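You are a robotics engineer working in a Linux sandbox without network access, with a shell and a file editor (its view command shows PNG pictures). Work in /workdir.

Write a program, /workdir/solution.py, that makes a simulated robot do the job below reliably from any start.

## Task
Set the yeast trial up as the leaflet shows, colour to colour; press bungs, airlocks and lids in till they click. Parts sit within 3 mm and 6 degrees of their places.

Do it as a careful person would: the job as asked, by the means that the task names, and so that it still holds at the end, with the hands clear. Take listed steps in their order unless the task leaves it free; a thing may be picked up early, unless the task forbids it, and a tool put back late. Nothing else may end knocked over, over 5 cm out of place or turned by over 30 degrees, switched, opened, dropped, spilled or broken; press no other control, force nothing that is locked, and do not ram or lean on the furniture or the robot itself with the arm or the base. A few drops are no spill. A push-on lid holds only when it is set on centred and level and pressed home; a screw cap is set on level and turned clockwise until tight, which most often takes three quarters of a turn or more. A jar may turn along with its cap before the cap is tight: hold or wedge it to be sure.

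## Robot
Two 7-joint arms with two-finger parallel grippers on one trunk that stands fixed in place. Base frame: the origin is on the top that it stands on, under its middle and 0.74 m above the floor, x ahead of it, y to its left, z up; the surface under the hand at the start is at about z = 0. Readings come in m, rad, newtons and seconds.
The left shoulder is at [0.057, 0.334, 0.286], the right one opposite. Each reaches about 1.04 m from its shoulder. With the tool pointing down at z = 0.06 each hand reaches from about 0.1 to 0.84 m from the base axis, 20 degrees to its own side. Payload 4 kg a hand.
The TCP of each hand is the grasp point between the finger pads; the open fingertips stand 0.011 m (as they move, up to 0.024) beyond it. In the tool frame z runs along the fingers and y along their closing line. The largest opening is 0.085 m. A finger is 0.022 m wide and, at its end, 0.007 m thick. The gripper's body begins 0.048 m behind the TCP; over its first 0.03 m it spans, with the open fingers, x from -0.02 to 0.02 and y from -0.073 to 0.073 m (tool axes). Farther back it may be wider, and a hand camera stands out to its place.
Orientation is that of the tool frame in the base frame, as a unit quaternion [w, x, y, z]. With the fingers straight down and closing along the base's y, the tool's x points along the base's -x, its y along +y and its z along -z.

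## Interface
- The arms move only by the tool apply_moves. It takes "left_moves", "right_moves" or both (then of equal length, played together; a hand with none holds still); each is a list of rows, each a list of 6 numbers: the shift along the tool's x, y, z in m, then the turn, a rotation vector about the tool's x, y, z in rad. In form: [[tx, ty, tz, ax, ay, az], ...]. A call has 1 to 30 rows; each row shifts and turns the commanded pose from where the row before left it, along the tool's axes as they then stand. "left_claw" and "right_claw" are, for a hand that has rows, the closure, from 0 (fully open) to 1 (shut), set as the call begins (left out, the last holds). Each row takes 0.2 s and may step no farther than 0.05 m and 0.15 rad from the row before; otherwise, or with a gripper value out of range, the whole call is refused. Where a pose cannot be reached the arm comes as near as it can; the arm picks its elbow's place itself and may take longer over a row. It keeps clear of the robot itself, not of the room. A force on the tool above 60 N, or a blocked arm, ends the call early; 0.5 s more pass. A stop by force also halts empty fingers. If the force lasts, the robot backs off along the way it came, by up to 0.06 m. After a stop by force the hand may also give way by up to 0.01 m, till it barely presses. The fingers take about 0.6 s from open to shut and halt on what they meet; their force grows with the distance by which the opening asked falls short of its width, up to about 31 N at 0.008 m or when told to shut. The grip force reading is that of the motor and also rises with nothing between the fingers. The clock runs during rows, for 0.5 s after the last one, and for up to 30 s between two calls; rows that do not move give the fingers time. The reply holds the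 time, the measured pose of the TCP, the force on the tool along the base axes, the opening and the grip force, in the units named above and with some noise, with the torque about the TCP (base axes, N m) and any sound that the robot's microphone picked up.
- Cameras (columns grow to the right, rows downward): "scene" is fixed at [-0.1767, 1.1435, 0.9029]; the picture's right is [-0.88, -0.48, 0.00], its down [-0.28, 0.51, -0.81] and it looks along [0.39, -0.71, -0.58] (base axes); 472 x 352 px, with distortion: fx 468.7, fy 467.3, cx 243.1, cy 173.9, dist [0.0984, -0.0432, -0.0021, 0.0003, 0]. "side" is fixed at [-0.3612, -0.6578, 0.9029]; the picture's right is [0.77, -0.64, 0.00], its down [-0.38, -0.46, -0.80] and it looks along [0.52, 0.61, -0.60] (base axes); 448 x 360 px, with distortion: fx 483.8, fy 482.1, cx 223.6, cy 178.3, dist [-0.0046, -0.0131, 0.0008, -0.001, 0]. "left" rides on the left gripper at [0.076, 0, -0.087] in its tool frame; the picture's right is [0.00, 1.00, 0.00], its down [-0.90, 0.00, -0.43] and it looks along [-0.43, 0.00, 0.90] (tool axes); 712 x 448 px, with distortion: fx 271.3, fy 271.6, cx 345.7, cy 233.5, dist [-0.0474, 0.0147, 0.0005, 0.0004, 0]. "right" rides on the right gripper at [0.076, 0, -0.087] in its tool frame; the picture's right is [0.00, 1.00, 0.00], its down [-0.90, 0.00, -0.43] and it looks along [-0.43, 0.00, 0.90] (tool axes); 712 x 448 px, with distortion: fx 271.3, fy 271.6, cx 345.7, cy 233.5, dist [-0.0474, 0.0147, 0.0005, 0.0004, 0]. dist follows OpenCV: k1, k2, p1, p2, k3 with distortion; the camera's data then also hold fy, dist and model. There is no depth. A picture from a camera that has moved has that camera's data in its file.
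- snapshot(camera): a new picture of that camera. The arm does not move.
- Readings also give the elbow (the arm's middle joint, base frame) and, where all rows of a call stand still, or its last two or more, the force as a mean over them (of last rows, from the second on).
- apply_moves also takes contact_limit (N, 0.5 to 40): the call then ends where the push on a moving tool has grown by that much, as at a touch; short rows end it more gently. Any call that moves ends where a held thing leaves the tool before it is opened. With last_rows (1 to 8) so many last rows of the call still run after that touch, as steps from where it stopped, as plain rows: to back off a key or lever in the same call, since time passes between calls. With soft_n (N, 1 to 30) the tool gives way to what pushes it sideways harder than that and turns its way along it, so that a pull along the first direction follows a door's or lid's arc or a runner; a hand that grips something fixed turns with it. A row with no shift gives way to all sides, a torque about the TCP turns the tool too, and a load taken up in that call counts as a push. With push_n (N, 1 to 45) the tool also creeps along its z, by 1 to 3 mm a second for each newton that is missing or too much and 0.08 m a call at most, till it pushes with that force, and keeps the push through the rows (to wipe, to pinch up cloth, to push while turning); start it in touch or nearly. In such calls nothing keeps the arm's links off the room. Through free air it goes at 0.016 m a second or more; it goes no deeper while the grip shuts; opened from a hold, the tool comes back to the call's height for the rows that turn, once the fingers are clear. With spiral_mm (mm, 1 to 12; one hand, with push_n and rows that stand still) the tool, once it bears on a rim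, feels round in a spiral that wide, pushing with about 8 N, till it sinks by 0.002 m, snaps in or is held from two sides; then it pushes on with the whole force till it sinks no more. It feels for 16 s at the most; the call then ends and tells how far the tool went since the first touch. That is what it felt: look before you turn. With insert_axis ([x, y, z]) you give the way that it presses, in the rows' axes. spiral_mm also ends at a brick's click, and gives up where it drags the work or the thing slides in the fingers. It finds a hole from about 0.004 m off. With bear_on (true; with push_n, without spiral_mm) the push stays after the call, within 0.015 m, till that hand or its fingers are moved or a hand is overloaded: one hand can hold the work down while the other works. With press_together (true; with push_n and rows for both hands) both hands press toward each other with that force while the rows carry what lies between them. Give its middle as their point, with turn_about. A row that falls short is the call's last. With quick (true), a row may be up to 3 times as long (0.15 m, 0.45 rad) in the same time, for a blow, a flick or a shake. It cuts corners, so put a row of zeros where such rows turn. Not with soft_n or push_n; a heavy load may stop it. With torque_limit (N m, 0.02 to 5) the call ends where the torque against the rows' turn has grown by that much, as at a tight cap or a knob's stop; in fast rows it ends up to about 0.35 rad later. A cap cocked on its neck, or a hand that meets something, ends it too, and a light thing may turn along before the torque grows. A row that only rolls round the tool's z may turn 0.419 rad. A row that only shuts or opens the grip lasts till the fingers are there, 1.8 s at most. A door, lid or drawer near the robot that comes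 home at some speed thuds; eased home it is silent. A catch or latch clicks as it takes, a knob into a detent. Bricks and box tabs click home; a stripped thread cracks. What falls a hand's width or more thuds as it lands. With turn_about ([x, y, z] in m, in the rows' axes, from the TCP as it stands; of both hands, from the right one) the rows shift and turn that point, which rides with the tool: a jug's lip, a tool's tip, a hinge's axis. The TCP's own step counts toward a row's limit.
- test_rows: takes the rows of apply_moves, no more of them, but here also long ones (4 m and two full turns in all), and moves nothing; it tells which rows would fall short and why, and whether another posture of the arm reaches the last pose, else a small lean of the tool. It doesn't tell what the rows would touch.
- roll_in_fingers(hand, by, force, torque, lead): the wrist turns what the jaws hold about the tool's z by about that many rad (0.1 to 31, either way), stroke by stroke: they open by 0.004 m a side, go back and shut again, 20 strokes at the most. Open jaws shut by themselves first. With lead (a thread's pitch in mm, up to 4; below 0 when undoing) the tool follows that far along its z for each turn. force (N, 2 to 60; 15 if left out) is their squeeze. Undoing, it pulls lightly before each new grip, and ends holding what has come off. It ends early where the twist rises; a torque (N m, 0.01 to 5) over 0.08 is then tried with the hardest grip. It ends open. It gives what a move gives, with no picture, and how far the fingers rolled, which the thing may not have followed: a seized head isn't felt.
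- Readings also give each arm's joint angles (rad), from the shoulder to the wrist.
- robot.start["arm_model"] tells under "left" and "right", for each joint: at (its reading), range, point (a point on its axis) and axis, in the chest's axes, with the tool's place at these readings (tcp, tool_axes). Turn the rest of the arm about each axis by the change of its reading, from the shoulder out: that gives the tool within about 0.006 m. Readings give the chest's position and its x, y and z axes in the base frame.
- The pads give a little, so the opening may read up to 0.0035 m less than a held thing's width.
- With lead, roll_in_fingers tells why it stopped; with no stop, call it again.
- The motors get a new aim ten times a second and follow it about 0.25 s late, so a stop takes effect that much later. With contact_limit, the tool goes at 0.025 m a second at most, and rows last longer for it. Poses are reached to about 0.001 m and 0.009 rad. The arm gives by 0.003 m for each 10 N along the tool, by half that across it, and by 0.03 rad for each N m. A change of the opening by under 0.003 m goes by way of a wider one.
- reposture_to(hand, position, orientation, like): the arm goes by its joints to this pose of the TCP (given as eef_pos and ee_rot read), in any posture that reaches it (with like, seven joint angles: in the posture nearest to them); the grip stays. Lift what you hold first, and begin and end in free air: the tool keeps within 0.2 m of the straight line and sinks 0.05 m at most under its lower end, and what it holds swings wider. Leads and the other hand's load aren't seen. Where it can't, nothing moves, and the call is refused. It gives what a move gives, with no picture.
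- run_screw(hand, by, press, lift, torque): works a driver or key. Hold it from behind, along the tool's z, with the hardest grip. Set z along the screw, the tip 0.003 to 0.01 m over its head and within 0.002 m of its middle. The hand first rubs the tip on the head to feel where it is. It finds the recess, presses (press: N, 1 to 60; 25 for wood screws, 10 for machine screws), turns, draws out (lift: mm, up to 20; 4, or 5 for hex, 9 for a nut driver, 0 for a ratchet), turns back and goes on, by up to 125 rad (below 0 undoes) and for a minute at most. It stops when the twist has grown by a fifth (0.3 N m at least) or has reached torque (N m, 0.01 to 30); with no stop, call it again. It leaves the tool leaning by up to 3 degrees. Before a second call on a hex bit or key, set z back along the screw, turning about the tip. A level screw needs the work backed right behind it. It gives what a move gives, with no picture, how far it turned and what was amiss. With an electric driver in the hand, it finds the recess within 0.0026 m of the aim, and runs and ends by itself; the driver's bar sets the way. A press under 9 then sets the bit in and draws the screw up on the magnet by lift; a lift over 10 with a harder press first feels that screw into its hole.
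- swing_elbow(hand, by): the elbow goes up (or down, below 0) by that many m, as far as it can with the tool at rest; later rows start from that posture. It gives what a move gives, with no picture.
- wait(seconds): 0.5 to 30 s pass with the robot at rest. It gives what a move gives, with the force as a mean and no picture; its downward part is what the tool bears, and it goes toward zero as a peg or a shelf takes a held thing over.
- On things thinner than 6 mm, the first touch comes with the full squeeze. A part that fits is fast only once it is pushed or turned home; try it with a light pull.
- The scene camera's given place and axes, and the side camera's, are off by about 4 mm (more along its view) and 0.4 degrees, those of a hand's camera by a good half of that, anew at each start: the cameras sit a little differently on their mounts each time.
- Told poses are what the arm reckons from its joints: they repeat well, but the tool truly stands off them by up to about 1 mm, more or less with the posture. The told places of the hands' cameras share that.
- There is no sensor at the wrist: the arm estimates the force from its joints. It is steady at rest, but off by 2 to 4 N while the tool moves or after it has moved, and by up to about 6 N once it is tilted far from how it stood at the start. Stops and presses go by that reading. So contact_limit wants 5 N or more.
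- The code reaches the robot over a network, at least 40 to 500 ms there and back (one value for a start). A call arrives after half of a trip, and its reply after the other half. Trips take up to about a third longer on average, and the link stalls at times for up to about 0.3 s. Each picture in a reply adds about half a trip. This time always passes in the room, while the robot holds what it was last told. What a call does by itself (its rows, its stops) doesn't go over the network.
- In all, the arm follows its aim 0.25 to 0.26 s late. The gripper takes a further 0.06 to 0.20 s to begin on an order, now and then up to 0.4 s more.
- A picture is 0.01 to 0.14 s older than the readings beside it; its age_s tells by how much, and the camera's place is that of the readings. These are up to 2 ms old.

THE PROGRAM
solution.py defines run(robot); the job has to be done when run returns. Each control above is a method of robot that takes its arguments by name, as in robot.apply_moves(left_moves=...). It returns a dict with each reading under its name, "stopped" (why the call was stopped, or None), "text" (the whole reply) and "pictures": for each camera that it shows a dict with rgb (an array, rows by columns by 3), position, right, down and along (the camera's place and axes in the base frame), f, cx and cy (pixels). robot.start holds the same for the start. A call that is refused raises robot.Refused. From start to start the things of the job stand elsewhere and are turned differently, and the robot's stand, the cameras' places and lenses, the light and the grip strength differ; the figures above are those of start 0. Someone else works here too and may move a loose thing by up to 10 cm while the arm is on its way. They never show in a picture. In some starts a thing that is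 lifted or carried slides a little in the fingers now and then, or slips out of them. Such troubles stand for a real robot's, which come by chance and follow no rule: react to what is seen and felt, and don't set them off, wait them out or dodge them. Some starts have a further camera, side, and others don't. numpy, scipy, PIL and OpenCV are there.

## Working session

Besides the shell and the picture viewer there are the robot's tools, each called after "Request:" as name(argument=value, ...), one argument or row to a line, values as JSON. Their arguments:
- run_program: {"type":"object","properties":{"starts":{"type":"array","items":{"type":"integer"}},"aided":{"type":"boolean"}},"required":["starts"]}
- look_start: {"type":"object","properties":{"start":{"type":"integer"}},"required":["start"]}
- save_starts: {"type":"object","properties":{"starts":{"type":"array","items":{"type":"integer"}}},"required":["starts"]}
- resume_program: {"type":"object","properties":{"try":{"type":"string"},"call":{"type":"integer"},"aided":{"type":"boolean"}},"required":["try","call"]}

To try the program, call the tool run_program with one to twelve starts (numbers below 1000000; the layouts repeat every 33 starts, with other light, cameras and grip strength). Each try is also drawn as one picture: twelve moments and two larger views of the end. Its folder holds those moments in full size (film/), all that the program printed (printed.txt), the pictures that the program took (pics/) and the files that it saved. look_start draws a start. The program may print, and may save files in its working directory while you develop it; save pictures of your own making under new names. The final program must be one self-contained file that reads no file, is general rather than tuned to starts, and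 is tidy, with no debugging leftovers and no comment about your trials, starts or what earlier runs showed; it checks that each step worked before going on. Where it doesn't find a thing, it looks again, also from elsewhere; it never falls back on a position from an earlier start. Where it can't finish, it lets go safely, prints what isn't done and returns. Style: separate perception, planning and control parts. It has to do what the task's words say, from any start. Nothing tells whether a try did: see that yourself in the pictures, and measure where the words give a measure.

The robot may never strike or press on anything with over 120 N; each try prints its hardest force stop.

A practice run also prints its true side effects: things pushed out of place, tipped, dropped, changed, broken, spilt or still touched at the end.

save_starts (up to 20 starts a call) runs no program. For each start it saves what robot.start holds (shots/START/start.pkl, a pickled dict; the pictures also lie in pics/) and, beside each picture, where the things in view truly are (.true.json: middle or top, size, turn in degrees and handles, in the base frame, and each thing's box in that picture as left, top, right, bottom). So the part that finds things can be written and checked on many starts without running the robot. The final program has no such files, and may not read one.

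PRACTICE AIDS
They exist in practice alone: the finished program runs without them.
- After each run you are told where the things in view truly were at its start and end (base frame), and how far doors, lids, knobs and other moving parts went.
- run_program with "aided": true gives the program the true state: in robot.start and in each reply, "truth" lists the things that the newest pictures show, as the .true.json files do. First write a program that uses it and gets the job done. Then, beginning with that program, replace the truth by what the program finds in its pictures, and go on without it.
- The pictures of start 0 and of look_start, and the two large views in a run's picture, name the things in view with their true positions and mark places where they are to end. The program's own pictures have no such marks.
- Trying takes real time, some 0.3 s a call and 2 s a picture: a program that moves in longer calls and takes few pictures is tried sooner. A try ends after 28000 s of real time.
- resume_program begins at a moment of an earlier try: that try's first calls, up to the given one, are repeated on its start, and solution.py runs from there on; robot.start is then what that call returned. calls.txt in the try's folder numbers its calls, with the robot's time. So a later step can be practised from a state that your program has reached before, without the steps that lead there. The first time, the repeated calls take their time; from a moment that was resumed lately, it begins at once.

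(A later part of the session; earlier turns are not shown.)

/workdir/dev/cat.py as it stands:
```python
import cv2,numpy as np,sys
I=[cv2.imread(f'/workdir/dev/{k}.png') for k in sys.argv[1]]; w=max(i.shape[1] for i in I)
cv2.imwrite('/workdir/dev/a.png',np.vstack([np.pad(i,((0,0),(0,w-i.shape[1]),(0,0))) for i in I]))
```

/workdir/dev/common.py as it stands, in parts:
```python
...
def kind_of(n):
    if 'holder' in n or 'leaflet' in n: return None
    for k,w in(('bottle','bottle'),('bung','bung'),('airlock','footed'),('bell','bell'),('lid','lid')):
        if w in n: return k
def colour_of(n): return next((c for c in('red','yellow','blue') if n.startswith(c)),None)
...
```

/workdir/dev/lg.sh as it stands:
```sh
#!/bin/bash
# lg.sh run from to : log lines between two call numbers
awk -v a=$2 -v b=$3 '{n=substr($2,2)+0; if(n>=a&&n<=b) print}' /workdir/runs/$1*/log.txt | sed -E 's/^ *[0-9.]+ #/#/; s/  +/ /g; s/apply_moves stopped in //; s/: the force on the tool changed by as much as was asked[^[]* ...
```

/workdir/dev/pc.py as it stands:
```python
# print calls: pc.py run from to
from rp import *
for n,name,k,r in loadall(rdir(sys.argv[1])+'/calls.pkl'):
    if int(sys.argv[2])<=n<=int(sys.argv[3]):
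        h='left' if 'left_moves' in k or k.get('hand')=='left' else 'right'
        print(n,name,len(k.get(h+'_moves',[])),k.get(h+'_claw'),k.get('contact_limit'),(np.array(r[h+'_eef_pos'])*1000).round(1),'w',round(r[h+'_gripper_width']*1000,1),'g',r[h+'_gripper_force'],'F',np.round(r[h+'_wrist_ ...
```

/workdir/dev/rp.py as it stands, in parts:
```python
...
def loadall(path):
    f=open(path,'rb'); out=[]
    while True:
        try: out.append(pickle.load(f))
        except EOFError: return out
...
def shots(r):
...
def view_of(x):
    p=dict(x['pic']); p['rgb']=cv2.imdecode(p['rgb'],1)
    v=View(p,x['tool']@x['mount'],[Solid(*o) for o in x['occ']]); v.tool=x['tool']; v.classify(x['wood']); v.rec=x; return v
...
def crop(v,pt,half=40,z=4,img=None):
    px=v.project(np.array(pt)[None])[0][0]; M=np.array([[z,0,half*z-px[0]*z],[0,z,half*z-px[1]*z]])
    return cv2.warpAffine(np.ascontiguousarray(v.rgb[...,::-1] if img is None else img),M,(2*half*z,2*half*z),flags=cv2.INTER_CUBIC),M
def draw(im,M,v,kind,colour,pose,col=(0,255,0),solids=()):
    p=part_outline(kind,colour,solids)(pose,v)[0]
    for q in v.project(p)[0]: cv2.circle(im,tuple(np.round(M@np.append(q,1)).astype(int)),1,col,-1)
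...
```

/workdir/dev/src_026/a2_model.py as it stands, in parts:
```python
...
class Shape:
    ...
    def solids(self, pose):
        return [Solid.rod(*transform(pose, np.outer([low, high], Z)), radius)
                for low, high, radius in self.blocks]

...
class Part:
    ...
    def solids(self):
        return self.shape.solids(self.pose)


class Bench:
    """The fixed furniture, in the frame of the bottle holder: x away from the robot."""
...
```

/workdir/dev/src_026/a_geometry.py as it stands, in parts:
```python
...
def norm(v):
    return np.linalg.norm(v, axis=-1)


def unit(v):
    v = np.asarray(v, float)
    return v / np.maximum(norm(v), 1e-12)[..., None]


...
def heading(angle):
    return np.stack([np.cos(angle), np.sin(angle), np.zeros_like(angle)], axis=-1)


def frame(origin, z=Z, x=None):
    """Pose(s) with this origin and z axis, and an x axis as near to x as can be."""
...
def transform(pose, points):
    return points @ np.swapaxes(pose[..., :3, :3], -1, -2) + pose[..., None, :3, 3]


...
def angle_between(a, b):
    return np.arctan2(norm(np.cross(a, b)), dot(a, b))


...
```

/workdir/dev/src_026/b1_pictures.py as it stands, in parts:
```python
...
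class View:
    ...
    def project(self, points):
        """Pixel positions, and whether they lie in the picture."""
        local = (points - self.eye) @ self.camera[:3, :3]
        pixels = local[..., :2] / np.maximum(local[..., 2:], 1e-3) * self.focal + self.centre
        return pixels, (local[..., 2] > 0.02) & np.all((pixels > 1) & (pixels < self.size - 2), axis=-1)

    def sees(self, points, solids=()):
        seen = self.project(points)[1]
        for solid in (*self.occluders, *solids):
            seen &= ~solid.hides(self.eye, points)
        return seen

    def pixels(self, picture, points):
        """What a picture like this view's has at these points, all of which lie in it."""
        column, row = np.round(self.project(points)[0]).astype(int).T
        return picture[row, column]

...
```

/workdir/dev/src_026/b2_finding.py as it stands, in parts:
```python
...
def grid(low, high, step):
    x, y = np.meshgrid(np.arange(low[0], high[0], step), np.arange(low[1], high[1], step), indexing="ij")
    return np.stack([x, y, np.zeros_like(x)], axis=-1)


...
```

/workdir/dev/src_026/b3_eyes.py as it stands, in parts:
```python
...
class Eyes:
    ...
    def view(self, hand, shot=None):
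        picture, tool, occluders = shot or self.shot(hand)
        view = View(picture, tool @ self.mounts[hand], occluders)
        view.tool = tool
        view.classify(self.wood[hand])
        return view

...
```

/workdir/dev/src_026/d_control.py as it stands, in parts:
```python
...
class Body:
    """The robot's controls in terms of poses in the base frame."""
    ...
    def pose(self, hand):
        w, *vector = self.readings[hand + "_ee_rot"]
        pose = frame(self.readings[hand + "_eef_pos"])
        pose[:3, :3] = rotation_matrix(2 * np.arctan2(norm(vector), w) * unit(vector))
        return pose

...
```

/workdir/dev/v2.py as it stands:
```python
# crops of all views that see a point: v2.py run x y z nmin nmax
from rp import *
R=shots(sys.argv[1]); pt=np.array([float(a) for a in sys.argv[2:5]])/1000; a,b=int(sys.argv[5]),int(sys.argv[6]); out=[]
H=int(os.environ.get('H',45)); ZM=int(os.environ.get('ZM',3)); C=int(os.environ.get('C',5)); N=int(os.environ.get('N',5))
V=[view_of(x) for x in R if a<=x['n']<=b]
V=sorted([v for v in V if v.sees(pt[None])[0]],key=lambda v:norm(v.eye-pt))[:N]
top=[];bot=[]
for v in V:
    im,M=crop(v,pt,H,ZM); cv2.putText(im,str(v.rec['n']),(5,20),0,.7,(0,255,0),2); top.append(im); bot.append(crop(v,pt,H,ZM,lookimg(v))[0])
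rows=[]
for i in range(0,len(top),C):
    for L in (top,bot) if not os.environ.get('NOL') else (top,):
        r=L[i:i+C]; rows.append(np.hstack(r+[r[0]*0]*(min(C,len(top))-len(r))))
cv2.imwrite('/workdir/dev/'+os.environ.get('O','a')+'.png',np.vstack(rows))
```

View /workdir/dev/a.png

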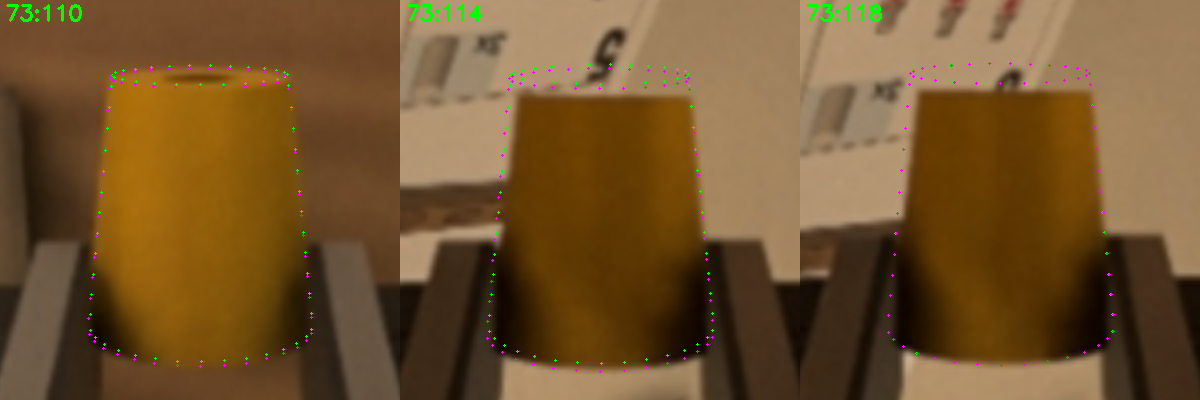

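```bash
cd /workdir/dev; export OPENBLAS_NUM_THREADS=1; cat t42.py; cat t46.py
```

```text
# true motion of held parts in the tool frame
from rp import *
for d in sorted(glob.glob('/workdir/runs/025*')):
    R=loadall(d+'/shots.pkl'); prev=None; out=[]; first=[]
    for x in R:
        if not x['load']: prev=None; continue
        k,c,h=x['load'][0]; mid=transform(x['tool']@h,SHAPES[k].length/2*Z[None])[0]
        T=[t for t in x['truth'] or [] if kind_of(t['name'])==k and (k=='bell' or colour_of(t['name'])==c)]
        T=[t for t in T if norm(mid-t['centre'])<0.03]
        if not T: out.append(f"{x['n']} {k} NO TRUTH"); continue
        t=min(T,key=lambda t:norm(mid-t['centre'])); loc=transform(invert(x['tool']),np.array([t['centre']]))[0]
        ax=min(true_axes(t),key=lambda a:min(angle_between(a,(x['tool']@h)[:3,2]),angle_between(-a,(x['tool']@h)[:3,2])))@x['tool'][:3,:3]; ang=np.degrees(np.arctan2(ax[0],-ax[2]))
        ref=prev or (transform(h,SHAPES[k].length/2*Z[None])[0],np.degrees(np.arctan2(h[0,2],-h[2,2])))
        da=(ang-ref[1]+90)%180-90
        if norm(loc-ref[0])>0.0025 or abs(da)>5: out.append(f"{x['n']} {k} {'' if prev else 'FIRST'} d{((loc-ref[0])*1000).round(1)} {da:.0f}deg down{(-x['tool'][2,:3]).round(1)} w{x['width']*1000:.1f}")
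        prev=loc,ang
    print(d[-7:],*out,sep='\n   ')
# in-hand estimator: replay holds against the truth.  t46.py build | t46.py "param=..." ...
from rp import *
import rp
if sys.argv[1]=='build':
    S=[]
    for d in sorted(glob.glob('/workdir/runs/025*')):
        cur=None
        for x in shots(d.split('/')[-1]):
            if not x['load']: cur=None; continue
            k,c,h=x['load'][0]; mid=transform(x['tool']@h,SHAPES[k].length/2*Z[None])[0]
            if cur is None: cur=[]; S.append((d[-2:],k,c,h,cur))
            T=[t for t in x['truth'] or [] if kind_of(t['name'])==k and (k=='bell' or colour_of(t['name'])==c) and norm(mid-t['centre'])<.035]
            if T and len(cur)<4 and not(d[-2:]=='38' and x['n']>325 and k=='bell' and x['n']<345):
                t=min(T,key=lambda t:norm(mid-t['centre'])); y={a:x[a] for a in('n','pic','tool','occ','mount','wood')}; y['t']=t; cur.append(y)
    pickle.dump(S,open('holds.pkl','wb')); print(len(S)); sys.exit()
S=[s for s in pickle.load(open('holds.pkl','rb')) if s[1] in os.environ.get('K',s[1])]; E=Eyes(None,None,None); res={}
for run,k,c,h0,seq in S:
    V=[view_of(x) for x in seq]
    for par in sys.argv[1:]:
        exec(par,rp.__dict__); h=h0; r=res.setdefault((par,k),dict(a=[],b=[],bad=[],s=[])); rng=np.random.default_rng(len(r['a']))
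        for v in V:
            t=v.rec['t']; loc=transform(invert(v.tool),np.array([t['centre']]))[0]
            def er(p):
                d=transform(p,SHAPES[k].length/2*Z[None])[0]-loc; ax=p[:3,2]; tl=abs(np.degrees(np.arccos(abs((v.tool@p)[2,2])))-min(t['tilt'],180-t['tilt']))
                return [norm(d-ax*(d@ax))*1000,abs(d@ax)*1000,tl]
            p2=E.in_hand(Part(k,c,None),v,shifted(h,Z*rng.choice([-1,1])*rng.uniform(.003,.007)))[0]; r['b'].append(er(p2))
            h,s=E.in_hand(Part(k,c,None),v,h); e=er(h); r['a'].append(e); r['s'].append(s)
            if e[0]>2.5 or e[1]>3 or e[2]>5: r['bad'].append(f"{run}:{v.rec['n']}")
for (par,k),r in sorted(res.items(),key=lambda a:a[0][::-1]):
    f=lambda a,q:np.percentile(a,q,0).round(1).tolist()
    print(k,par,len(r['a']),'still',f(r['a'],50),f(r['a'],100),'slid',f(r['b'],50),f(r['b'],90),'big',np.mean(np.max(np.array(r['b'])[:,:2],1)>2.8).round(2),'s',np.percentile(r['s'],[0,5,50]).round(2),r['bad'][:7])
```

```bash
cd /workdir/dev; export OPENBLAS_NUM_THREADS=1; sed -i "s#runs/025\*#runs/02[56]*#" t42.py; python3 t42.py | grep -v "NO TRUTH" | cut -c1-110
```

```text
start33
   412 lid  d[0.3 0.3 3.5] -1deg down[0. 0. 1.] w37.5
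   448 lid FIRST d[-0.3 -0.4 -2.3] -13deg down[0.5 0.  0.9] w38.5
   451 lid  d[ 0.3  0.  -0.6] 12deg down[-0. -0.  1.] w38.5
   497 lid FIRST d[-0.5  0.3 -0.2] 6deg down[-0.3  0.   1. ] w37.5
   500 lid  d[0.  0.4 0.1] -6deg down[ 0.2 -0.   1. ] w37.5
start35
start37
   175 bung  d[ 1.6  1.5 -1.2] 0deg down[ 0. -0.  1.] w26.6
   262 airlock  d[-0.3  0.3  0.4] 6deg down[ 0.9 -0.   0.5] w31.0
start38
   118 bung FIRST d[-0.2 -0.1 -0.5] 5deg down[-0.2  0.3  1. ] w26.0
   122 bung  d[ 0.2 -0.5  1. ] -5deg down[ 1.  -0.   0.2] w26.0
   329 bell  d[-1.8 -0.3 -3.3] 13deg down[-0.6  0.   0.8] w20.0
   337 bell  d[ 0.3  0.3 -1.5] -72deg down[-0.6 -0.   0.8] w20.0
   437 lid  d[ 2.4  1.2 -0.6] 0deg down[0.3 0.  1. ] w37.6
start40
   65 bottle  d[0.2 0.2 5.4] -1deg down[ 0.3 -0.   1. ] w32.9
start41
   211 bung  d[-0.5  0.  -3.9] 1deg down[0. 0. 1.] w25.5
start44
start46
   47 bung  d[-1.1 -0.5 -6.4] 4deg down[ 0.3 -0.   1. ] w25.5
start53
   477 lid  d[ 0.6  1.2 -1.5] 6deg down[ 0. -0.  1.] w37.8
start54
   173 bottle  d[ 0.6 -0.5  3.4] 0deg down[ 0.7 -0.   0.7] w55.2
start55
   362 bell  d[-0.5  0.7 -0.6] 22deg down[-0.3 -0.   1. ] w19.8
   366 bell  d[-0.2  0.6 -0.9] 19deg down[-0.4 -0.   0.9] w19.8
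start64
   42 airlock FIRST d[ 0.7 -0.4 -1.1] 11deg down[-0.5 -0.   0.9] w31.9
   45 airlock  d[ 0.3  0.7 -0. ] -22deg down[-0.3  0.   0.9] w31.9
start70
   81 bottle FIRST d[-0.9  0.6  4.6] 0deg down[-0.  0.  1.] w32.8
start71
   131 bung FIRST d[0.7 0.2 0. ] 5deg down[-0.1  0.3  1. ] w26.4
start73
   88 bottle  d[1.6 0.5 3.5] -0deg down[ 0.3 -0.   1. ] w32.1
   114 bung  d[-3.6  1.1  1.3] -6deg down[ 1.  -0.   0.3] w25.9
   135 bung  d[-0.7  0.5 -0.2] 11deg down[ 1.  -0.   0.3] w25.9
   144 bung  d[ 0.1  0.5 -0.9] -12deg down[1.  0.  0.3] w25.9
   154 bung  d[-0.7  0.4 -0.2] 13deg down[ 1.  -0.   0.3] w25.9
   176 bung  d[-0.2 -0.9  0.5] 8deg down[-0.1  0.3  1. ] w25.9
   353 airlock  d[ 2.1  1.  -2. ] 1deg down[ 0.9 -0.   0.5] w30.8
start74
start75
start78
start79
start86
   307 airlock  d[-0.4  2.5  0.2] 1deg down[ 0.9 -0.   0.5] w31.7
   506 lid FIRST d[-2.  -0.3 -0.2] 27deg down[ 0.2 -0.   1. ] w37.8
   509 lid  d[ 1.5  0.9 -1. ] -27deg down[ 0.7 -0.   0.7] w37.8
start87
   108 bottle FIRST d[-1.   0.6  2.9] 0deg down[-0. -0.  1.] w31.7
   219 airlock FIRST d[-0.2  0.4  4.4] -12deg down[-0.5  0.   0.9] w31.7
start90
   37 airlock FIRST d[-3.9 -0.9  3.8] 2deg down[ 0.3 -0.5  0.8] w28.4
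   95 bottle  d[ 3.7 -0.4  4. ] -0deg down[0.7 0.  0.7] w55.1
start94
start97
   40 airlock  d[-0.5 -0.6 -0.6] -7deg down[-0.5  0.   0.9] w32.0
```

```bash
cd /workdir/dev; export OPENBLAS_NUM_THREADS=1; ./lg.sh 026_start73 380 440 | cut -c1-170; for r in runs/026*; do :; done; grep -h "stack --bell" ../runs/026*/log.txt | sed -E 's/ +/ /g; s/, /,/g' | awk '{print $2,$5,$6,$9}' | tr '\n' ';'
```

```text
#380 reposture right True
#382 refit --bell True err[-0.7,0.7,-0] tilt0/0
#384 refit --bell True err[-0.4,0.3,-0] tilt0/0
#387 grip 19.7
#389 hand --bell s0.56 d [0.1,-0.1,-0.1] 0.0deg err[0.3,0.1,0.1] tilt0/0
#390 reposture right True
#392 hand --bell s0.47 d [0,0,0] 0.0deg err[-0,-0.2,-0.6] tilt0/0
#394 hand --bell s0.50 d [0,-0,0] 0.0deg err[0.4,-0.2,0.2] tilt0/0
#394 stack y-airlock 2 s0.50 top [397.7,180.9,238.1] err[-1.2,-0.2,1.1] tilt0/0
#396 hand --bell s0.54 d [0,-0,0] 0.0deg err[-0.2,-0.3,-0.6] tilt0/0
#396 stack y-airlock 3 s0.50 top [397.2,181.1,238.5] err[-1.3,-0.1,1.5] tilt1/0
#399 steady [0.3,0.1,-0]
#401 insert --bell True off [0.6,0.5,-0] F [0,-1,-1]
#405 stack --bell 1 s0.16 top [397.2,181.1,222] err[-0.8,0.1,0] tilt0/0
#407 stack --bell 1 s0.19 top [397.2,181.1,222] err[-0.8,0.1,0] tilt0/0
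#409 stack --bell 1 s0.24 top [397.2,181.1,222] err[-0.8,0.1,0] tilt0/0
#409 SETBACK the bell doesn't show at its seat ['--bell']
#414 reposture left True
#418 discover 3 [] MISSING [('bell',[None])]
#419 reposture left True
#425 discover 6 [] MISSING [('bell',[None])]
#428 reposture left True
#432 discover 6 [] MISSING [('bell',[None])]
#438 discover 6 ['--bell err[283.2,232.1,-194.2] tilt90/0 m0.46 s0.75'] MISSING []
#438 == --bell left FIT yellow c0.0 phi0 h50 lean0 w20/20 [230.5,-46.5,30] cpu47
#440 refit --bell True err[0.5,-0.1,-0] tilt0/0
#320 1 s0.60 err[-0.8,0.3,-0.1];#346 1 s0.60 err[-0.4,-0.5,-0.0];#372 1 s0.48 err[-0.1,-0.1,-0.1];#342 1 s0.64 err[-0.9,-0.7,-0.0];#381 1 s0.40 err[-2.5,4.3,0.0];#404 1 s0.65 err[-0.2,-1.2,-0.0];#405 1 s0.16 err[-0.8,0.1,0.0];#407 1 s0.19 err[-0.8,0.1,0.0];#409 1 s0.24 err[-0.8,0.1,0.0];#371 1 s0.65 err[-0.9,-0.6,0.0];#397 1 s0.65 err[-0.9,-0.5,-0.1];#420 1 s0.50 err[-0.3,-0.9,-0.1];#399 1 s0.62 err[-0.9,0.3,-0.1];#425 1 s0.57 err[-0.8,0.3,0.1];#452 1 s0.66 err[0.3,0.1,-0.1];#373 1 s0.63 err[-1.3,-0.2,-0.0];#400 1 s0.62 err[-0.7,0.4,-0.1];#426 1 s0.66 err[-1.1,-0.1,-0.1];#354 1 s0.62 err[-0.6,0.3,0.0];#376 1 s0.17 err[0.5,-0.4,0.0];#378 1 s0.43 err[-0.4,0.0,-0.1];#407 1 s0.58 err[-0.1,0.3,0.1];#354 1 s0.68 err[0.8,0.3,-0.2];#399 1 s0.66 err[-0.0,-0.2,-0.0];#425 1 s0.67 err[0.3,-0.4,-0.0];#363 1 s0.61 err[-0.3,0.5,-0.0];#391 1 s0.60 err[-0.2,-0.9,0.1];#417 1 s0.62 err[-0.0,-0.6,-0.0];#323 1 s0.62 err[0.0,-0.6,-0.2];#360 1 s0.54 err[1.1,-0.7,-0.1];#417 1 s0.65 err[-0.1,-0.2,0.0];#357 1 s0.68 err[0.2,0.4,-0.3];#385 1 s0.63 err[-0.6,0.3,-0.0];#413 1 s0.68 err[-0.1,0.6,-0.0];
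```

```bash
cd /workdir/dev; export OPENBLAS_NUM_THREADS=1; cat > v6.py <<'EOF'
# crops of the stack in given shots: v6.py run:n:colour:kind ...
from rp import *
out=[]; cache={}
for a in sys.argv[1:]:
    r,n,c,k=a.split(':'); r=r if '_' in r else os.environ.get('B','026')+'_start'+r
    R=cache.get(r) or cache.setdefault(r,shots(r)); x=[x for x in R if x['n']==int(n)][0]; v=view_of(x)
    p=[Part(*p) for p in x['parts'] if p[0]==k and p[3] and p[3][0]==c][0]
    im,M=crop(v,p.top,int(os.environ.get('H',40)),int(os.environ.get('ZM',4))); cv2.putText(im,a,(5,20),0,.6,(0,255,0),2)
    if not os.environ.get('RAW'): draw(im,M,v,k,p.colour,p.pose)
    out.append(im)
c=int(os.environ.get('C',4))
while len(out)%c: out.append(out[0]*0)
cv2.imwrite('/workdir/dev/a.png',np.vstack([np.hstack(out[i:i+c]) for i in range(0,len(out),c)]))
EOF
grep -h "== --bell" ../runs/026_start71/log.txt ../runs/026_start79/log.txt | cut -c1-70; RAW=1 python3 v6.py 73:405:y:bell 73:407:y:bell 73:409:y:bell 79:376:r:bell 79:354:y:bell 71:381:r:bell 71:342:y:bell 79:378:r:bell
```

```text
 555.5 #314 == --bell right FIT yellow c0.0 phi-0 h50 lean0 w20/20 [30
 602.0 #342 == --bell left FIT red c2.8 phi-60 h47 lean60 w20/20 [492.
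 670.7 #381 == --bell left FIT blue c0.0 phi-0 h50 lean0 w20/20 [346.0
 509.9 #327 == --bell right FIT yellow c0.0 phi0 h50 lean0 w20/20 [469
 549.9 #354 == --bell right FIT red c0.3 phi15 h52 lean15 w20/20 [386.
 582.3 #378 == --bell left FIT blue c0.0 phi-0 h50 lean0 w20/20 [284.6
```

View /workdir/dev/a.png

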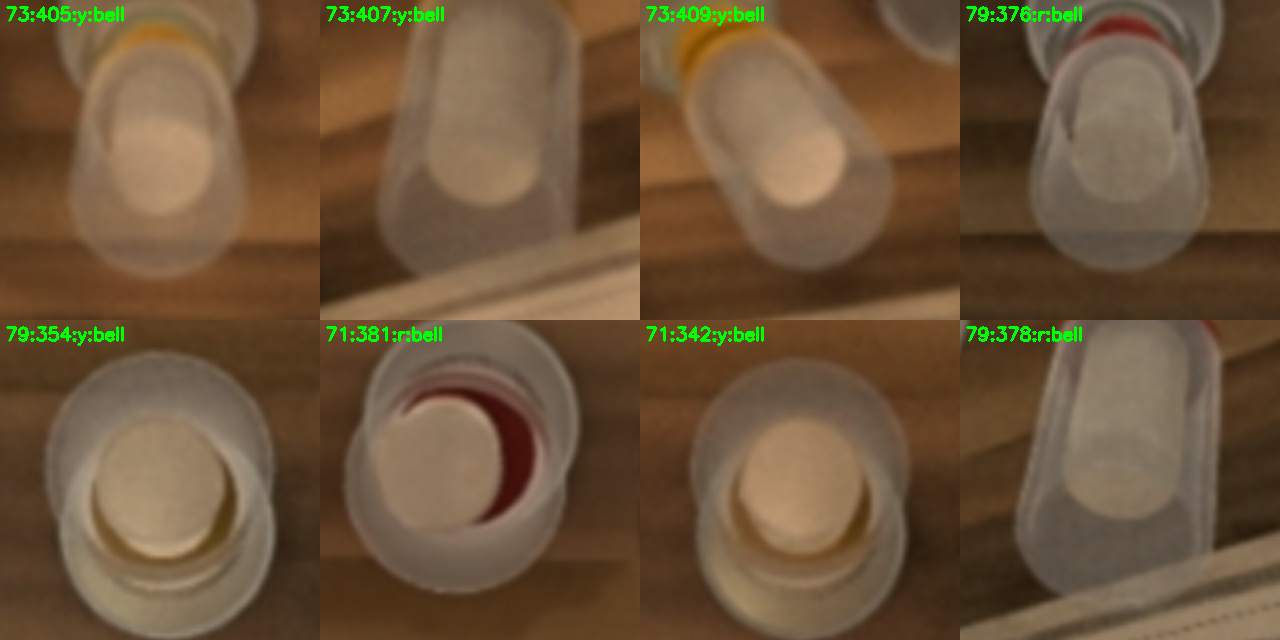

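```bash
cd /workdir/dev; export OPENBLAS_NUM_THREADS=1; cat > t53.py <<'EOF'
# bell offsets from above, against how it was let go
from rp import *
def ring(view,centre,radius,reach=0.0055):
    radial=heading(np.arange(60)*np.pi/30); best=centre
    for step,r in((0.0005,reach),(0.0001,0.0006)):
        C=best+grid((-r,-r),(r+1e-6,r+1e-6),step).reshape(-1,3)
        def at(rr): return cv2.remap(view.rgb,view.project(C[:,None]+rr*radial)[0].astype(np.float32),None,cv2.INTER_LINEAR).astype(np.float32)
        a,b=at(radius-.0006),at(radius+.0006); s=((a-b).sum(-1))/(a+b+40).sum(-1)*2; s=(s/(abs(s)+.08)).mean(1); best=C[s.argmax()]
    return best,s.max()
for r in sorted(glob.glob('/workdir/runs/'+sys.argv[1]+'*')):
    R=shots(r.split('/')[-1]); C={c[0]:c for c in loadall(r+'/calls.pkl')}; prev=set(); last=None
    for x in R:
        cur={pl for k,c,p,pl in x['parts'] if pl and k=='bell'}
        if cur-prev:
            col,=cur-prev; v=view_of(x); A=[Part(*p) for p in x['parts'] if p[0]=='airlock' and p[3]==col][0]
            tilt=np.degrees(angle_between(v.eye-A.top,Z))
            c,s1=ring(v,A.top*[1,1,0]+.237*Z,.01587,.003); b,s2=ring(v,c-.015*Z,.0098)
            h=last['hand']; n=next(n for n in range(last['n']+1,x['n']) if n in C and (C[n][2].get(h+'_claw') or 1)<.9)
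            B=Body.__new__(Body); B.readings=C[n-1][3]; T0=B.pose(h); B.readings=C[n][3]; T1=B.pose(h)
            held=last['load'][0][2]; foot=(T0@held)[:3,3]; fy=unit(T0[:3,1]*[1,1,0]); fx=np.cross(fy,Z); fx*=np.sign(fx@((T0@CAMERA_MOUNT)[:3,3]-T0[:3,3])); f=lambda d:[round(1000*d@fx,1),round(1000*d@fy,1)]
            print(r[-2:],col[0],h[0],f'view{tilt:.0f} s{s1:.2f},{s2:.2f} |off|{norm((b-c)[:2])*1000:.1f}',*f(b-c),' aimed',*f(foot-A.top),' moved',*f((T1-T0)[:3,3]),f'phi{np.degrees(np.arctan2(held[0,2],-held[2,2])):.0f} lean',*f((T0@held)[:3,2]*.0573))
        prev=cur
        if x['load']: last=x
EOF
python3 t53.py 026 | sed 's/np.float64//g'
```

```text
70 y l view8 s0.56,0.54 |off|0.2 -0.1 0.2  aimed 0.2 -0.4  moved 0.0 0.0 phi-0 lean 0.0 -0.1
70 r l view8 s0.56,0.58 |off|0.7 -0.5 -0.5  aimed 0.9 -0.2  moved 0.1 0.1 phi-0 lean -0.1 -0.1
70 b l view20 s0.59,0.55 |off|1.7 1.7 0.3  aimed 0.8 -0.3  moved -0.1 0.1 phi-15 lean 0.0 0.2
71 y r view8 s0.39,0.63 |off|0.9 -0.5 -0.7  aimed -0.1 0.1  moved 0.0 0.0 phi0 lean -0.3 0.1
71 r l view7 s0.59,0.59 |off|3.1 -3.1 0.1  aimed 0.2 0.2  moved 0.1 -0.1 phi60 lean 0.6 0.1
71 b l view8 s0.51,0.73 |off|0.6 0.6 0.1  aimed -0.4 -0.2  moved 0.1 0.1 phi0 lean 0.1 -0.0
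73 y r view21 s0.52,0.48 |off|1.5 1.5 0.2  aimed -0.4 0.6  moved 0.0 0.0 phi-15 lean 0.0 0.1
74 y l view7 s0.52,0.68 |off|0.4 -0.4 -0.2  aimed 0.1 -0.2  moved 0.1 0.1 phi0 lean -0.2 -0.2
74 r l view7 s0.49,0.70 |off|1.2 -1.0 0.6  aimed 0.3 -0.9  moved 0.0 0.0 phi-0 lean -0.1 0.1
74 b l view21 s0.51,0.54 |off|2.2 2.1 0.6  aimed 0.1 -0.2  moved 0.8 0.4 phi-15 lean 0.0 -0.1
75 y l view8 s0.50,0.63 |off|1.0 -0.8 -0.6  aimed -0.2 0.1  moved -0.1 0.1 phi-0 lean 0.0 -0.2
75 r l view8 s0.44,0.56 |off|0.9 -0.6 0.6  aimed 0.4 0.4  moved 0.1 -0.1 phi0 lean 0.0 0.1
75 b r view7 s0.60,0.75 |off|0.1 0.0 -0.1  aimed 0.8 0.1  moved 0.0 0.0 phi0 lean 0.0 -0.1
78 y l view7 s0.52,0.62 |off|0.1 -0.1 0.1  aimed -0.1 -0.5  moved 0.0 0.0 phi0 lean 0.3 0.2
78 r r view8 s0.58,0.63 |off|0.9 -0.9 -0.3  aimed -0.6 0.6  moved 0.1 -0.1 phi0 lean 0.1 -0.2
78 b r view7 s0.63,0.76 |off|0.4 -0.1 0.4  aimed 0.1 0.7  moved -0.1 -0.1 phi-0 lean 0.1 -0.1
79 y r view7 s0.52,0.58 |off|1.4 -0.9 -1.1  aimed 0.3 0.5  moved -0.1 0.1 phi0 lean -0.1 -0.4
79 r r view21 s0.50,0.28 |off|2.4 2.3 0.5  aimed 1.0 0.4  moved 0.1 -0.0 phi-15 lean -0.2 -0.1
79 b l view7 s0.58,0.55 |off|0.9 0.8 0.4  aimed 1.0 0.1  moved -0.7 -0.3 phi0 lean 0.0 0.0
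86 y l view7 s0.43,0.70 |off|0.6 -0.3 -0.5  aimed -0.3 -0.6  moved -0.1 0.1 phi0 lean 0.1 0.1
86 r l view7 s0.39,0.68 |off|0.7 -0.5 0.5  aimed -0.4 -0.7  moved 0.0 0.0 phi-90 lean 0.4 -0.0
86 b l view8 s0.53,0.75 |off|1.2 0.5 -1.1  aimed 0.1 -0.3  moved 0.0 0.0 phi-0 lean 0.1 -0.1
90 y r view9 s0.42,0.55 |off|1.0 -0.1 -1.0  aimed 0.1 0.4  moved 0.0 0.0 phi0 lean 0.1 0.1
90 r l view8 s0.50,0.59 |off|1.0 -0.8 -0.6  aimed -0.3 -0.5  moved 0.0 0.0 phi-0 lean 0.2 0.2
90 b l view8 s0.58,0.72 |off|0.5 -0.5 0.2  aimed 0.0 0.4  moved 0.0 0.0 phi-0 lean 0.1 0.2
94 y r view8 s0.40,0.65 |off|0.1 -0.0 0.1  aimed -0.1 -0.6  moved -0.1 -0.1 phi0 lean -0.3 -0.1
94 r l view8 s0.31,0.62 |off|3.6 3.5 0.6  aimed 0.5 -0.2  moved 0.1 -0.0 phi-90 lean 0.0 0.2
94 b l view8 s0.45,0.71 |off|2.7 2.4 1.2  aimed -0.7 0.3  moved 0.1 0.3 phi-75 lean -0.1 -0.1
97 y r view8 s0.46,0.72 |off|2.1 -1.3 1.7  aimed -0.4 0.1  moved 0.0 0.0 phi-75 lean -0.0 0.0
97 r l view8 s0.46,0.67 |off|0.3 0.3 -0.1  aimed 0.3 0.5  moved -0.2 0.1 phi0 lean -0.1 -0.2
97 b r view8 s0.56,0.76 |off|0.8 -0.1 -0.8  aimed -0.3 0.5  moved 0.0 0.0 phi-15 lean 0.2 -0.3
```

```bash
cd /workdir/dev; export OPENBLAS_NUM_THREADS=1; H=70 ZM=2 N=4 C=4 python3 v2.py 026_start73 681 414 10 430 438; ./lg.sh 026_start70 398 470 | cut -c1-150
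```

```text
#398 insert y-lid True off [0.1,-0.5,-1] F [2,3,2]
#401 stack y-lid 1 s0.83 top [399.4,30.9,239.4] err[0.4,-0.1,-1.1] tilt0/0
#401 == r-lid left DOWN c5.0 phi75 h19 lean40 w38/38 [509.9,-141,16.1] cpu64
#403 refit r-lid True err[-1,1,-0] tilt36/35
#405 refit r-lid True err[-1,0.2,-0.6] tilt35/35
#408 grip 37.7
#410 hand r-lid s0.89 d [-0,0,-0] -0.0deg err[-0.3,0.2,-1.1] tilt35/35
#412 hand r-lid s0.59 d [0.1,0.4,1.8] -0.2deg err[-0.2,-0.5,-1.8] tilt90/86
#417 refit r-lid False err[-3.9,-27.1,11.7] tilt90/180
#417 SETBACK the part didn't stay where it was put ['r-lid']
#423 reposture right True
#425 discover 3 ['r-lid err[0.3,1.2,-0.5] tilt0/180 m0.89 s0.76'] MISSING []
#425 == r-lid left FIT red c0.0 phi0 h26 lean0 w38/38 [279.3,-164.8,18.5] cpu66
#428 refit r-lid True err[0,0.7,-0.5] tilt0/180
#430 refit r-lid True err[-0,0.4,-0.5] tilt0/180
#433 grip 37.2
#435 hand r-lid s0.80 d [-0.2,-0,0.3] -0.1deg err[0.1,0,-0.4] tilt0/180
#437 hand r-lid s0.80 d [-0,-0,0] -0.0deg err[0.6,1,-0.3] tilt0/180
#439 hand r-lid s0.82 d [-0,-0,-0] -0.0deg err[-0.2,-0.1,-0.7] tilt0/180
#439 stack r-airlock 2 s0.47 top [399.3,123.3,237.2] err[0.6,0.2,0.2] tilt0/0
#441 hand r-lid s0.80 d [-0,-0,0] 0.0deg err[-0.2,-0.3,-0.2] tilt0/180
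#441 stack r-airlock 3 s0.50 top [399.4,123.2,237.5] err[0.7,0,0.5] tilt0/0
#446 steady [0.7,-0.3,-0.2]
#448 insert r-lid False off [0.8,0.3,9] F [1,0,3]
#450 hand r-lid s0.82 d [-0,-0,0] 0.0deg err[0.3,0.2,-0.7] tilt0/180
#450 stack r-airlock 1 s0.61 top [399.4,123.1,237.5] err[0.7,-0,0.5] tilt0/0
#452 hand r-lid s0.81 d [-0,0,0] -0.0deg err[0.3,0.2,-0.1] tilt0/180
#452 stack r-airlock 2 s0.60 top [399.5,123.1,237.6] err[0.8,-0.1,0.6] tilt0/0
#457 steady [-0.5,0.2,-0.1]
#459 insert r-lid False off [-0.2,0.4,9.2] F [1,2,2]
#461 hand r-lid s0.81 d [-0,-0,0] -0.0deg err[0.1,-0.2,-0.7] tilt0/180
#461 stack r-airlock 1 s0.60 top [399.6,123.2,237.4] err[0.8,-0.1,0.4] tilt0/0
#463 hand r-lid s0.82 d [-0,-0,0] -0.0deg err[-0.3,-0.1,-0.5] tilt0/180
#463 stack r-airlock 2 s0.60 top [399.7,123.1,237.5] err[0.8,-0.1,0.5] tilt0/0
#466 steady [-0.4,-0,-0.1]
#468 insert r-lid False off [-0.5,-0.2,8.9] F [3,2,3]
#470 hand r-lid s0.80 d [-0,-0,0] -0.0deg err[-0.4,0.6,0] tilt0/180
#470 stack r-airlock 1 s0.60 top [399.7,123.1,237.7] err[0.9,-0.1,0.7] tilt0/0
```

View /workdir/dev/a.png

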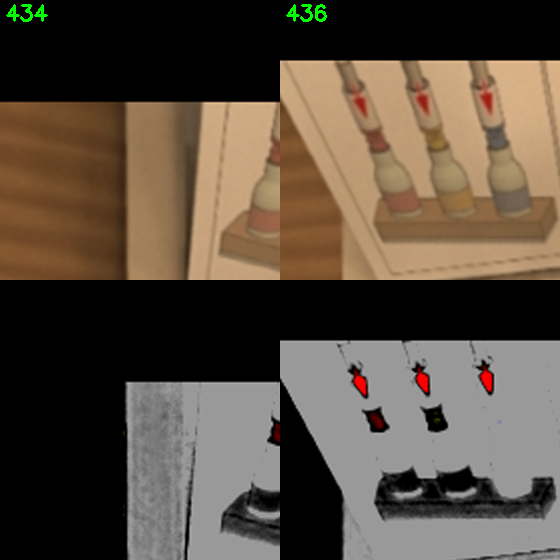

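```bash
cd /workdir/dev; export OPENBLAS_NUM_THREADS=1; NOL=1 O=b H=40 ZM=3 N=5 C=5 python3 v2.py 026_start70 279 -165 18 417 431; NOL=1 O=c H=40 ZM=3 N=5 C=5 python3 v2.py 026_start70 284 -292 19 1 380; python3 cat.py b c; ./lg.sh 026_start70 500 512
```

```text
#501 insert r-lid False off [-0.5,-0.7,8.8] F [0,2,2]
#503 hand r-lid s0.81 d [-0,-0,-0] -0.0deg err[0.2,0.4,-0.2] tilt0/180
#503 SETBACK the lid won't go in []
#509 reposture left True
#511 discover 3 [] MISSING [('lid',['red'])]
```

View /workdir/dev/a.png

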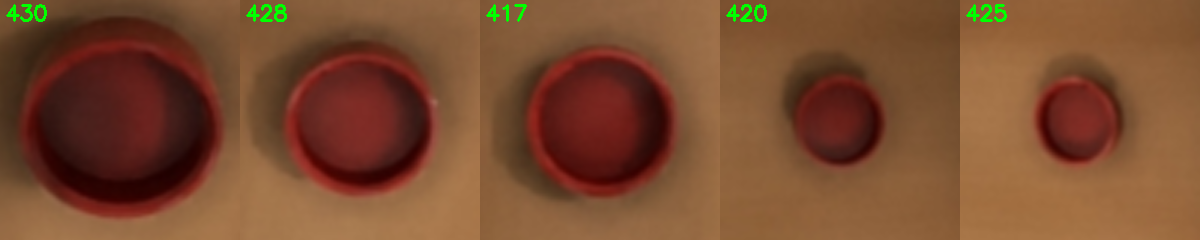

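```bash
cd /workdir/dev; export OPENBLAS_NUM_THREADS=1; cat > t54.py <<'EOF'
from rp import *
import collections
S=collections.defaultdict(list)
for r in sorted(glob.glob('/workdir/runs/026*')):
    for x in shots(r.split('/')[-1]):
        if x['load']: continue
        v=None; eye=(x['tool']@x['mount'])[:3,3]
        for p in x['parts']:
            p=Part(*p)
            if p.kind!='lid' or p.placed or norm(eye-p.middle)>.4: continue
            T=[t for t in x['truth'] or [] if kind_of(t['name'])=='lid' and colour_of(t['name'])==p.colour and norm(p.middle-t['centre'])<.003]
            sight=eye-p.middle; facing=unit(sight)@p.axis
            if not T or abs(facing)<.5: continue
            v=v or view_of(x); loc=frame(p.middle,np.sign(facing)*p.axis,sight); ring=heading(np.arange(16)*np.pi/8)
            P=transform(loc,np.vstack([.0142*ring,.005*ring])+.0065*Z)
            if not v.sees(P,[s for q in x['parts'] if q[2] is not p.pose for s in Part(*q).solids()]+Bench(x['bench']).furniture).all(): continue
            a,b=1+v.pixels(v.rgb,P).reshape(2,-1).mean(1)
            S[T[0]['tilt']>90,norm(sight)<.27].append((a/b,f"{r[-2:]}:{x['n']}{p.colour[0]}"))
for k,L in S.items():
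    L.sort(); print(k,len(L),[(round(float(a),2),b) for a,b in L[:6]+L[-3:]])
EOF
python3 t54.py
```

```text
(False, np.False_) 127 [(0.94, '78:259y'), (0.95, '86:122r'), (0.95, '90:133r'), (0.95, '90:133b'), (0.95, '90:158r'), (0.96, '97:267r'), (1.02, '71:55b'), (1.02, '86:105r'), (1.03, '97:148r')]
(False, np.True_) 135 [(0.89, '78:265r'), (0.92, '90:422y'), (0.93, '86:332r'), (0.93, '79:488b'), (0.94, '75:94r'), (0.94, '78:263r'), (1.19, '86:429y'), (1.27, '90:463r'), (1.28, '78:431y')]
(True, np.True_) 2 [(0.56, '70:430r'), (0.58, '70:428r'), (0.56, '70:430r'), (0.58, '70:428r')]
```

```bash
cd /workdir/dev; export OPENBLAS_NUM_THREADS=1; ./lg.sh 026_start71 98 172 | grep -v -E "steady|reposture" | cut -c1-130; python3 pc.py 026_start71 109 114;  python3 pc.py 026_start71 151 157
```

```text
#101 STOPPED row 7 (left hand) touch [399.9,37,160.4] F [0,1,-2] q [0.51,0.52,-0.29,1.71,0.17,0.96,-0.09]
#101 insert b-bottle True off [-0.5,-0.1,-0.5] F [0,1,-2]
#104 stack b-bottle 1 s0.58 top [399.6,37.2,155.2] err[0.7,-0.8,-0.3] tilt0/0
#104 == y-bung left FIT yellow c2.7 phi75 h36 lean17 w27/27 [535.4,558.2,12] cpu22
#107 refit y-bung True err[0.5,-0.9,-0] tilt84/84
#109 refit y-bung True err[0.7,-0.9,-0] tilt84/84
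#112 grip 26.4
#113 STOPPED row 5 (left hand): the held thing left the tool; the commanded pose is now the [550.6,567.7,101.9] F [1,1,1] q [-0.5,
#113 SETBACK the part has slipped out []
#121 discover 3 ['y-bung err[1.6,-0.6,-0] tilt84/84 m0.94 s0.73'] MISSING []
#121 == y-bung left FIT yellow c2.7 phi75 h36 lean17 w27/27 [540.6,556.4,12] cpu24
#124 refit y-bung True err[0.9,-0.7,-0] tilt84/84
#126 refit y-bung True err[0.8,-0.6,-0] tilt84/84
#129 grip 26.4
#131 hand y-bung s0.70 d [0,0,0] -0.0deg err[0.8,-0.1,-0.1] tilt84/84
#135 hand y-bung s0.72 d [0.1,0.1,0.1] -0.0deg err[-0.3,-0.2,-0.3] tilt0/1
#137 hand y-bung s0.77 d [0,0,0.1] -0.0deg err[-0.6,0,-0.1] tilt0/1
#137 stack y-bottle 2 s0.41 top [398,128.7,154.7] err[-1.2,-1.3,-0.8] tilt0/0
#139 hand y-bung s0.80 d [-0,0,-0] -0.0deg err[-0.8,-0.6,-0.3] tilt0/1
#139 stack y-bottle 3 s0.43 top [399,129.7,154.3] err[0.2,-0.6,-1.2] tilt0/0
#144 heard: snap
#144 press bung True lag 0.5 F [-1,1,7] w 26.4
#144 insert y-bung True off [-0,-0.4,0.3] F [-1,1,7]
#147 stack y-bung 1 s0.99 top [399,129.5,168.7] err[-0,-0.5,-0.3] tilt0/0
#147 == r-bung left FIT red c1.6 phi45 h44 lean39 w27/27 [402.9,580.4,12] cpu25
#150 refit r-bung True err[1.9,-0.5,0] tilt84/84
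#152 refit r-bung True err[1.5,-0.3,0] tilt84/84
#155 grip 27.2
#156 SETBACK the part has slipped out []
#163 discover 3 ['r-bung err[1.2,0.3,-0] tilt84/84 m0.93 s0.84'] MISSING []
#163 == r-bung left FIT red c3.1 phi75 h36 lean17 w27/27 [381.2,575.3,12] cpu26
#165 refit r-bung True err[0.9,0.8,-0] tilt84/84
#167 refit r-bung True err[0.9,0.5,-0] tilt84/84
#170 grip 26.4
#172 hand r-bung s0.82 d [-0.2,0.2,-0.8] -0.1deg err[1.5,0,0.8] tilt84/84
110 apply_moves 3 None 10 [553.1 570.8  43.8] w 35.6 g 0.1 F [-0.  2.  2.]  []
111 apply_moves 4 None 10 [551.6 567.3  30.8] w 35.6 g 0.0 F [-0.  1.  0.]  []
112 apply_moves 1 1.0 None [551.5 567.3  32.1] w 26.4 g 29.7 F [-2.  1.  1.]  []
113 apply_moves 5 None None [550.6 567.7 101.9] w 0.0 g 23.5 F [1. 1. 1.] stopped in row 5 (left hand): the held thing left  []
114 apply_moves 1 0.4117647058823529 None [550.6 567.6 101.7] w 50.4 g 0.0 F [0. 0. 1.]  []
151 apply_moves 3 None None [400.2 630.   55.2] w 51.2 g 0.1 F [-1.  2.  1.]  []
153 apply_moves 3 None 10 [400.5 615.7  37. ] w 51.2 g 0.0 F [-0.  3.  2.]  []
154 apply_moves 3 None 10 [400.7 608.4  27.6] w 51.2 g 0.0 F [-1.  2.  2.]  []
155 apply_moves 1 1.0 None [400.7 608.2  27.4] w 27.2 g 30.3 F [0. 4. 2.]  []
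156 apply_moves 5 None None [400.9 608.8  97.8] w 0.0 g 16.0 F [-0.  3. -1.]  []
157 apply_moves 1 0.4117647058823529 None [400.5 608.8  98. ] w 49.6 g 0.1 F [-0.  2.  1.]  []
```

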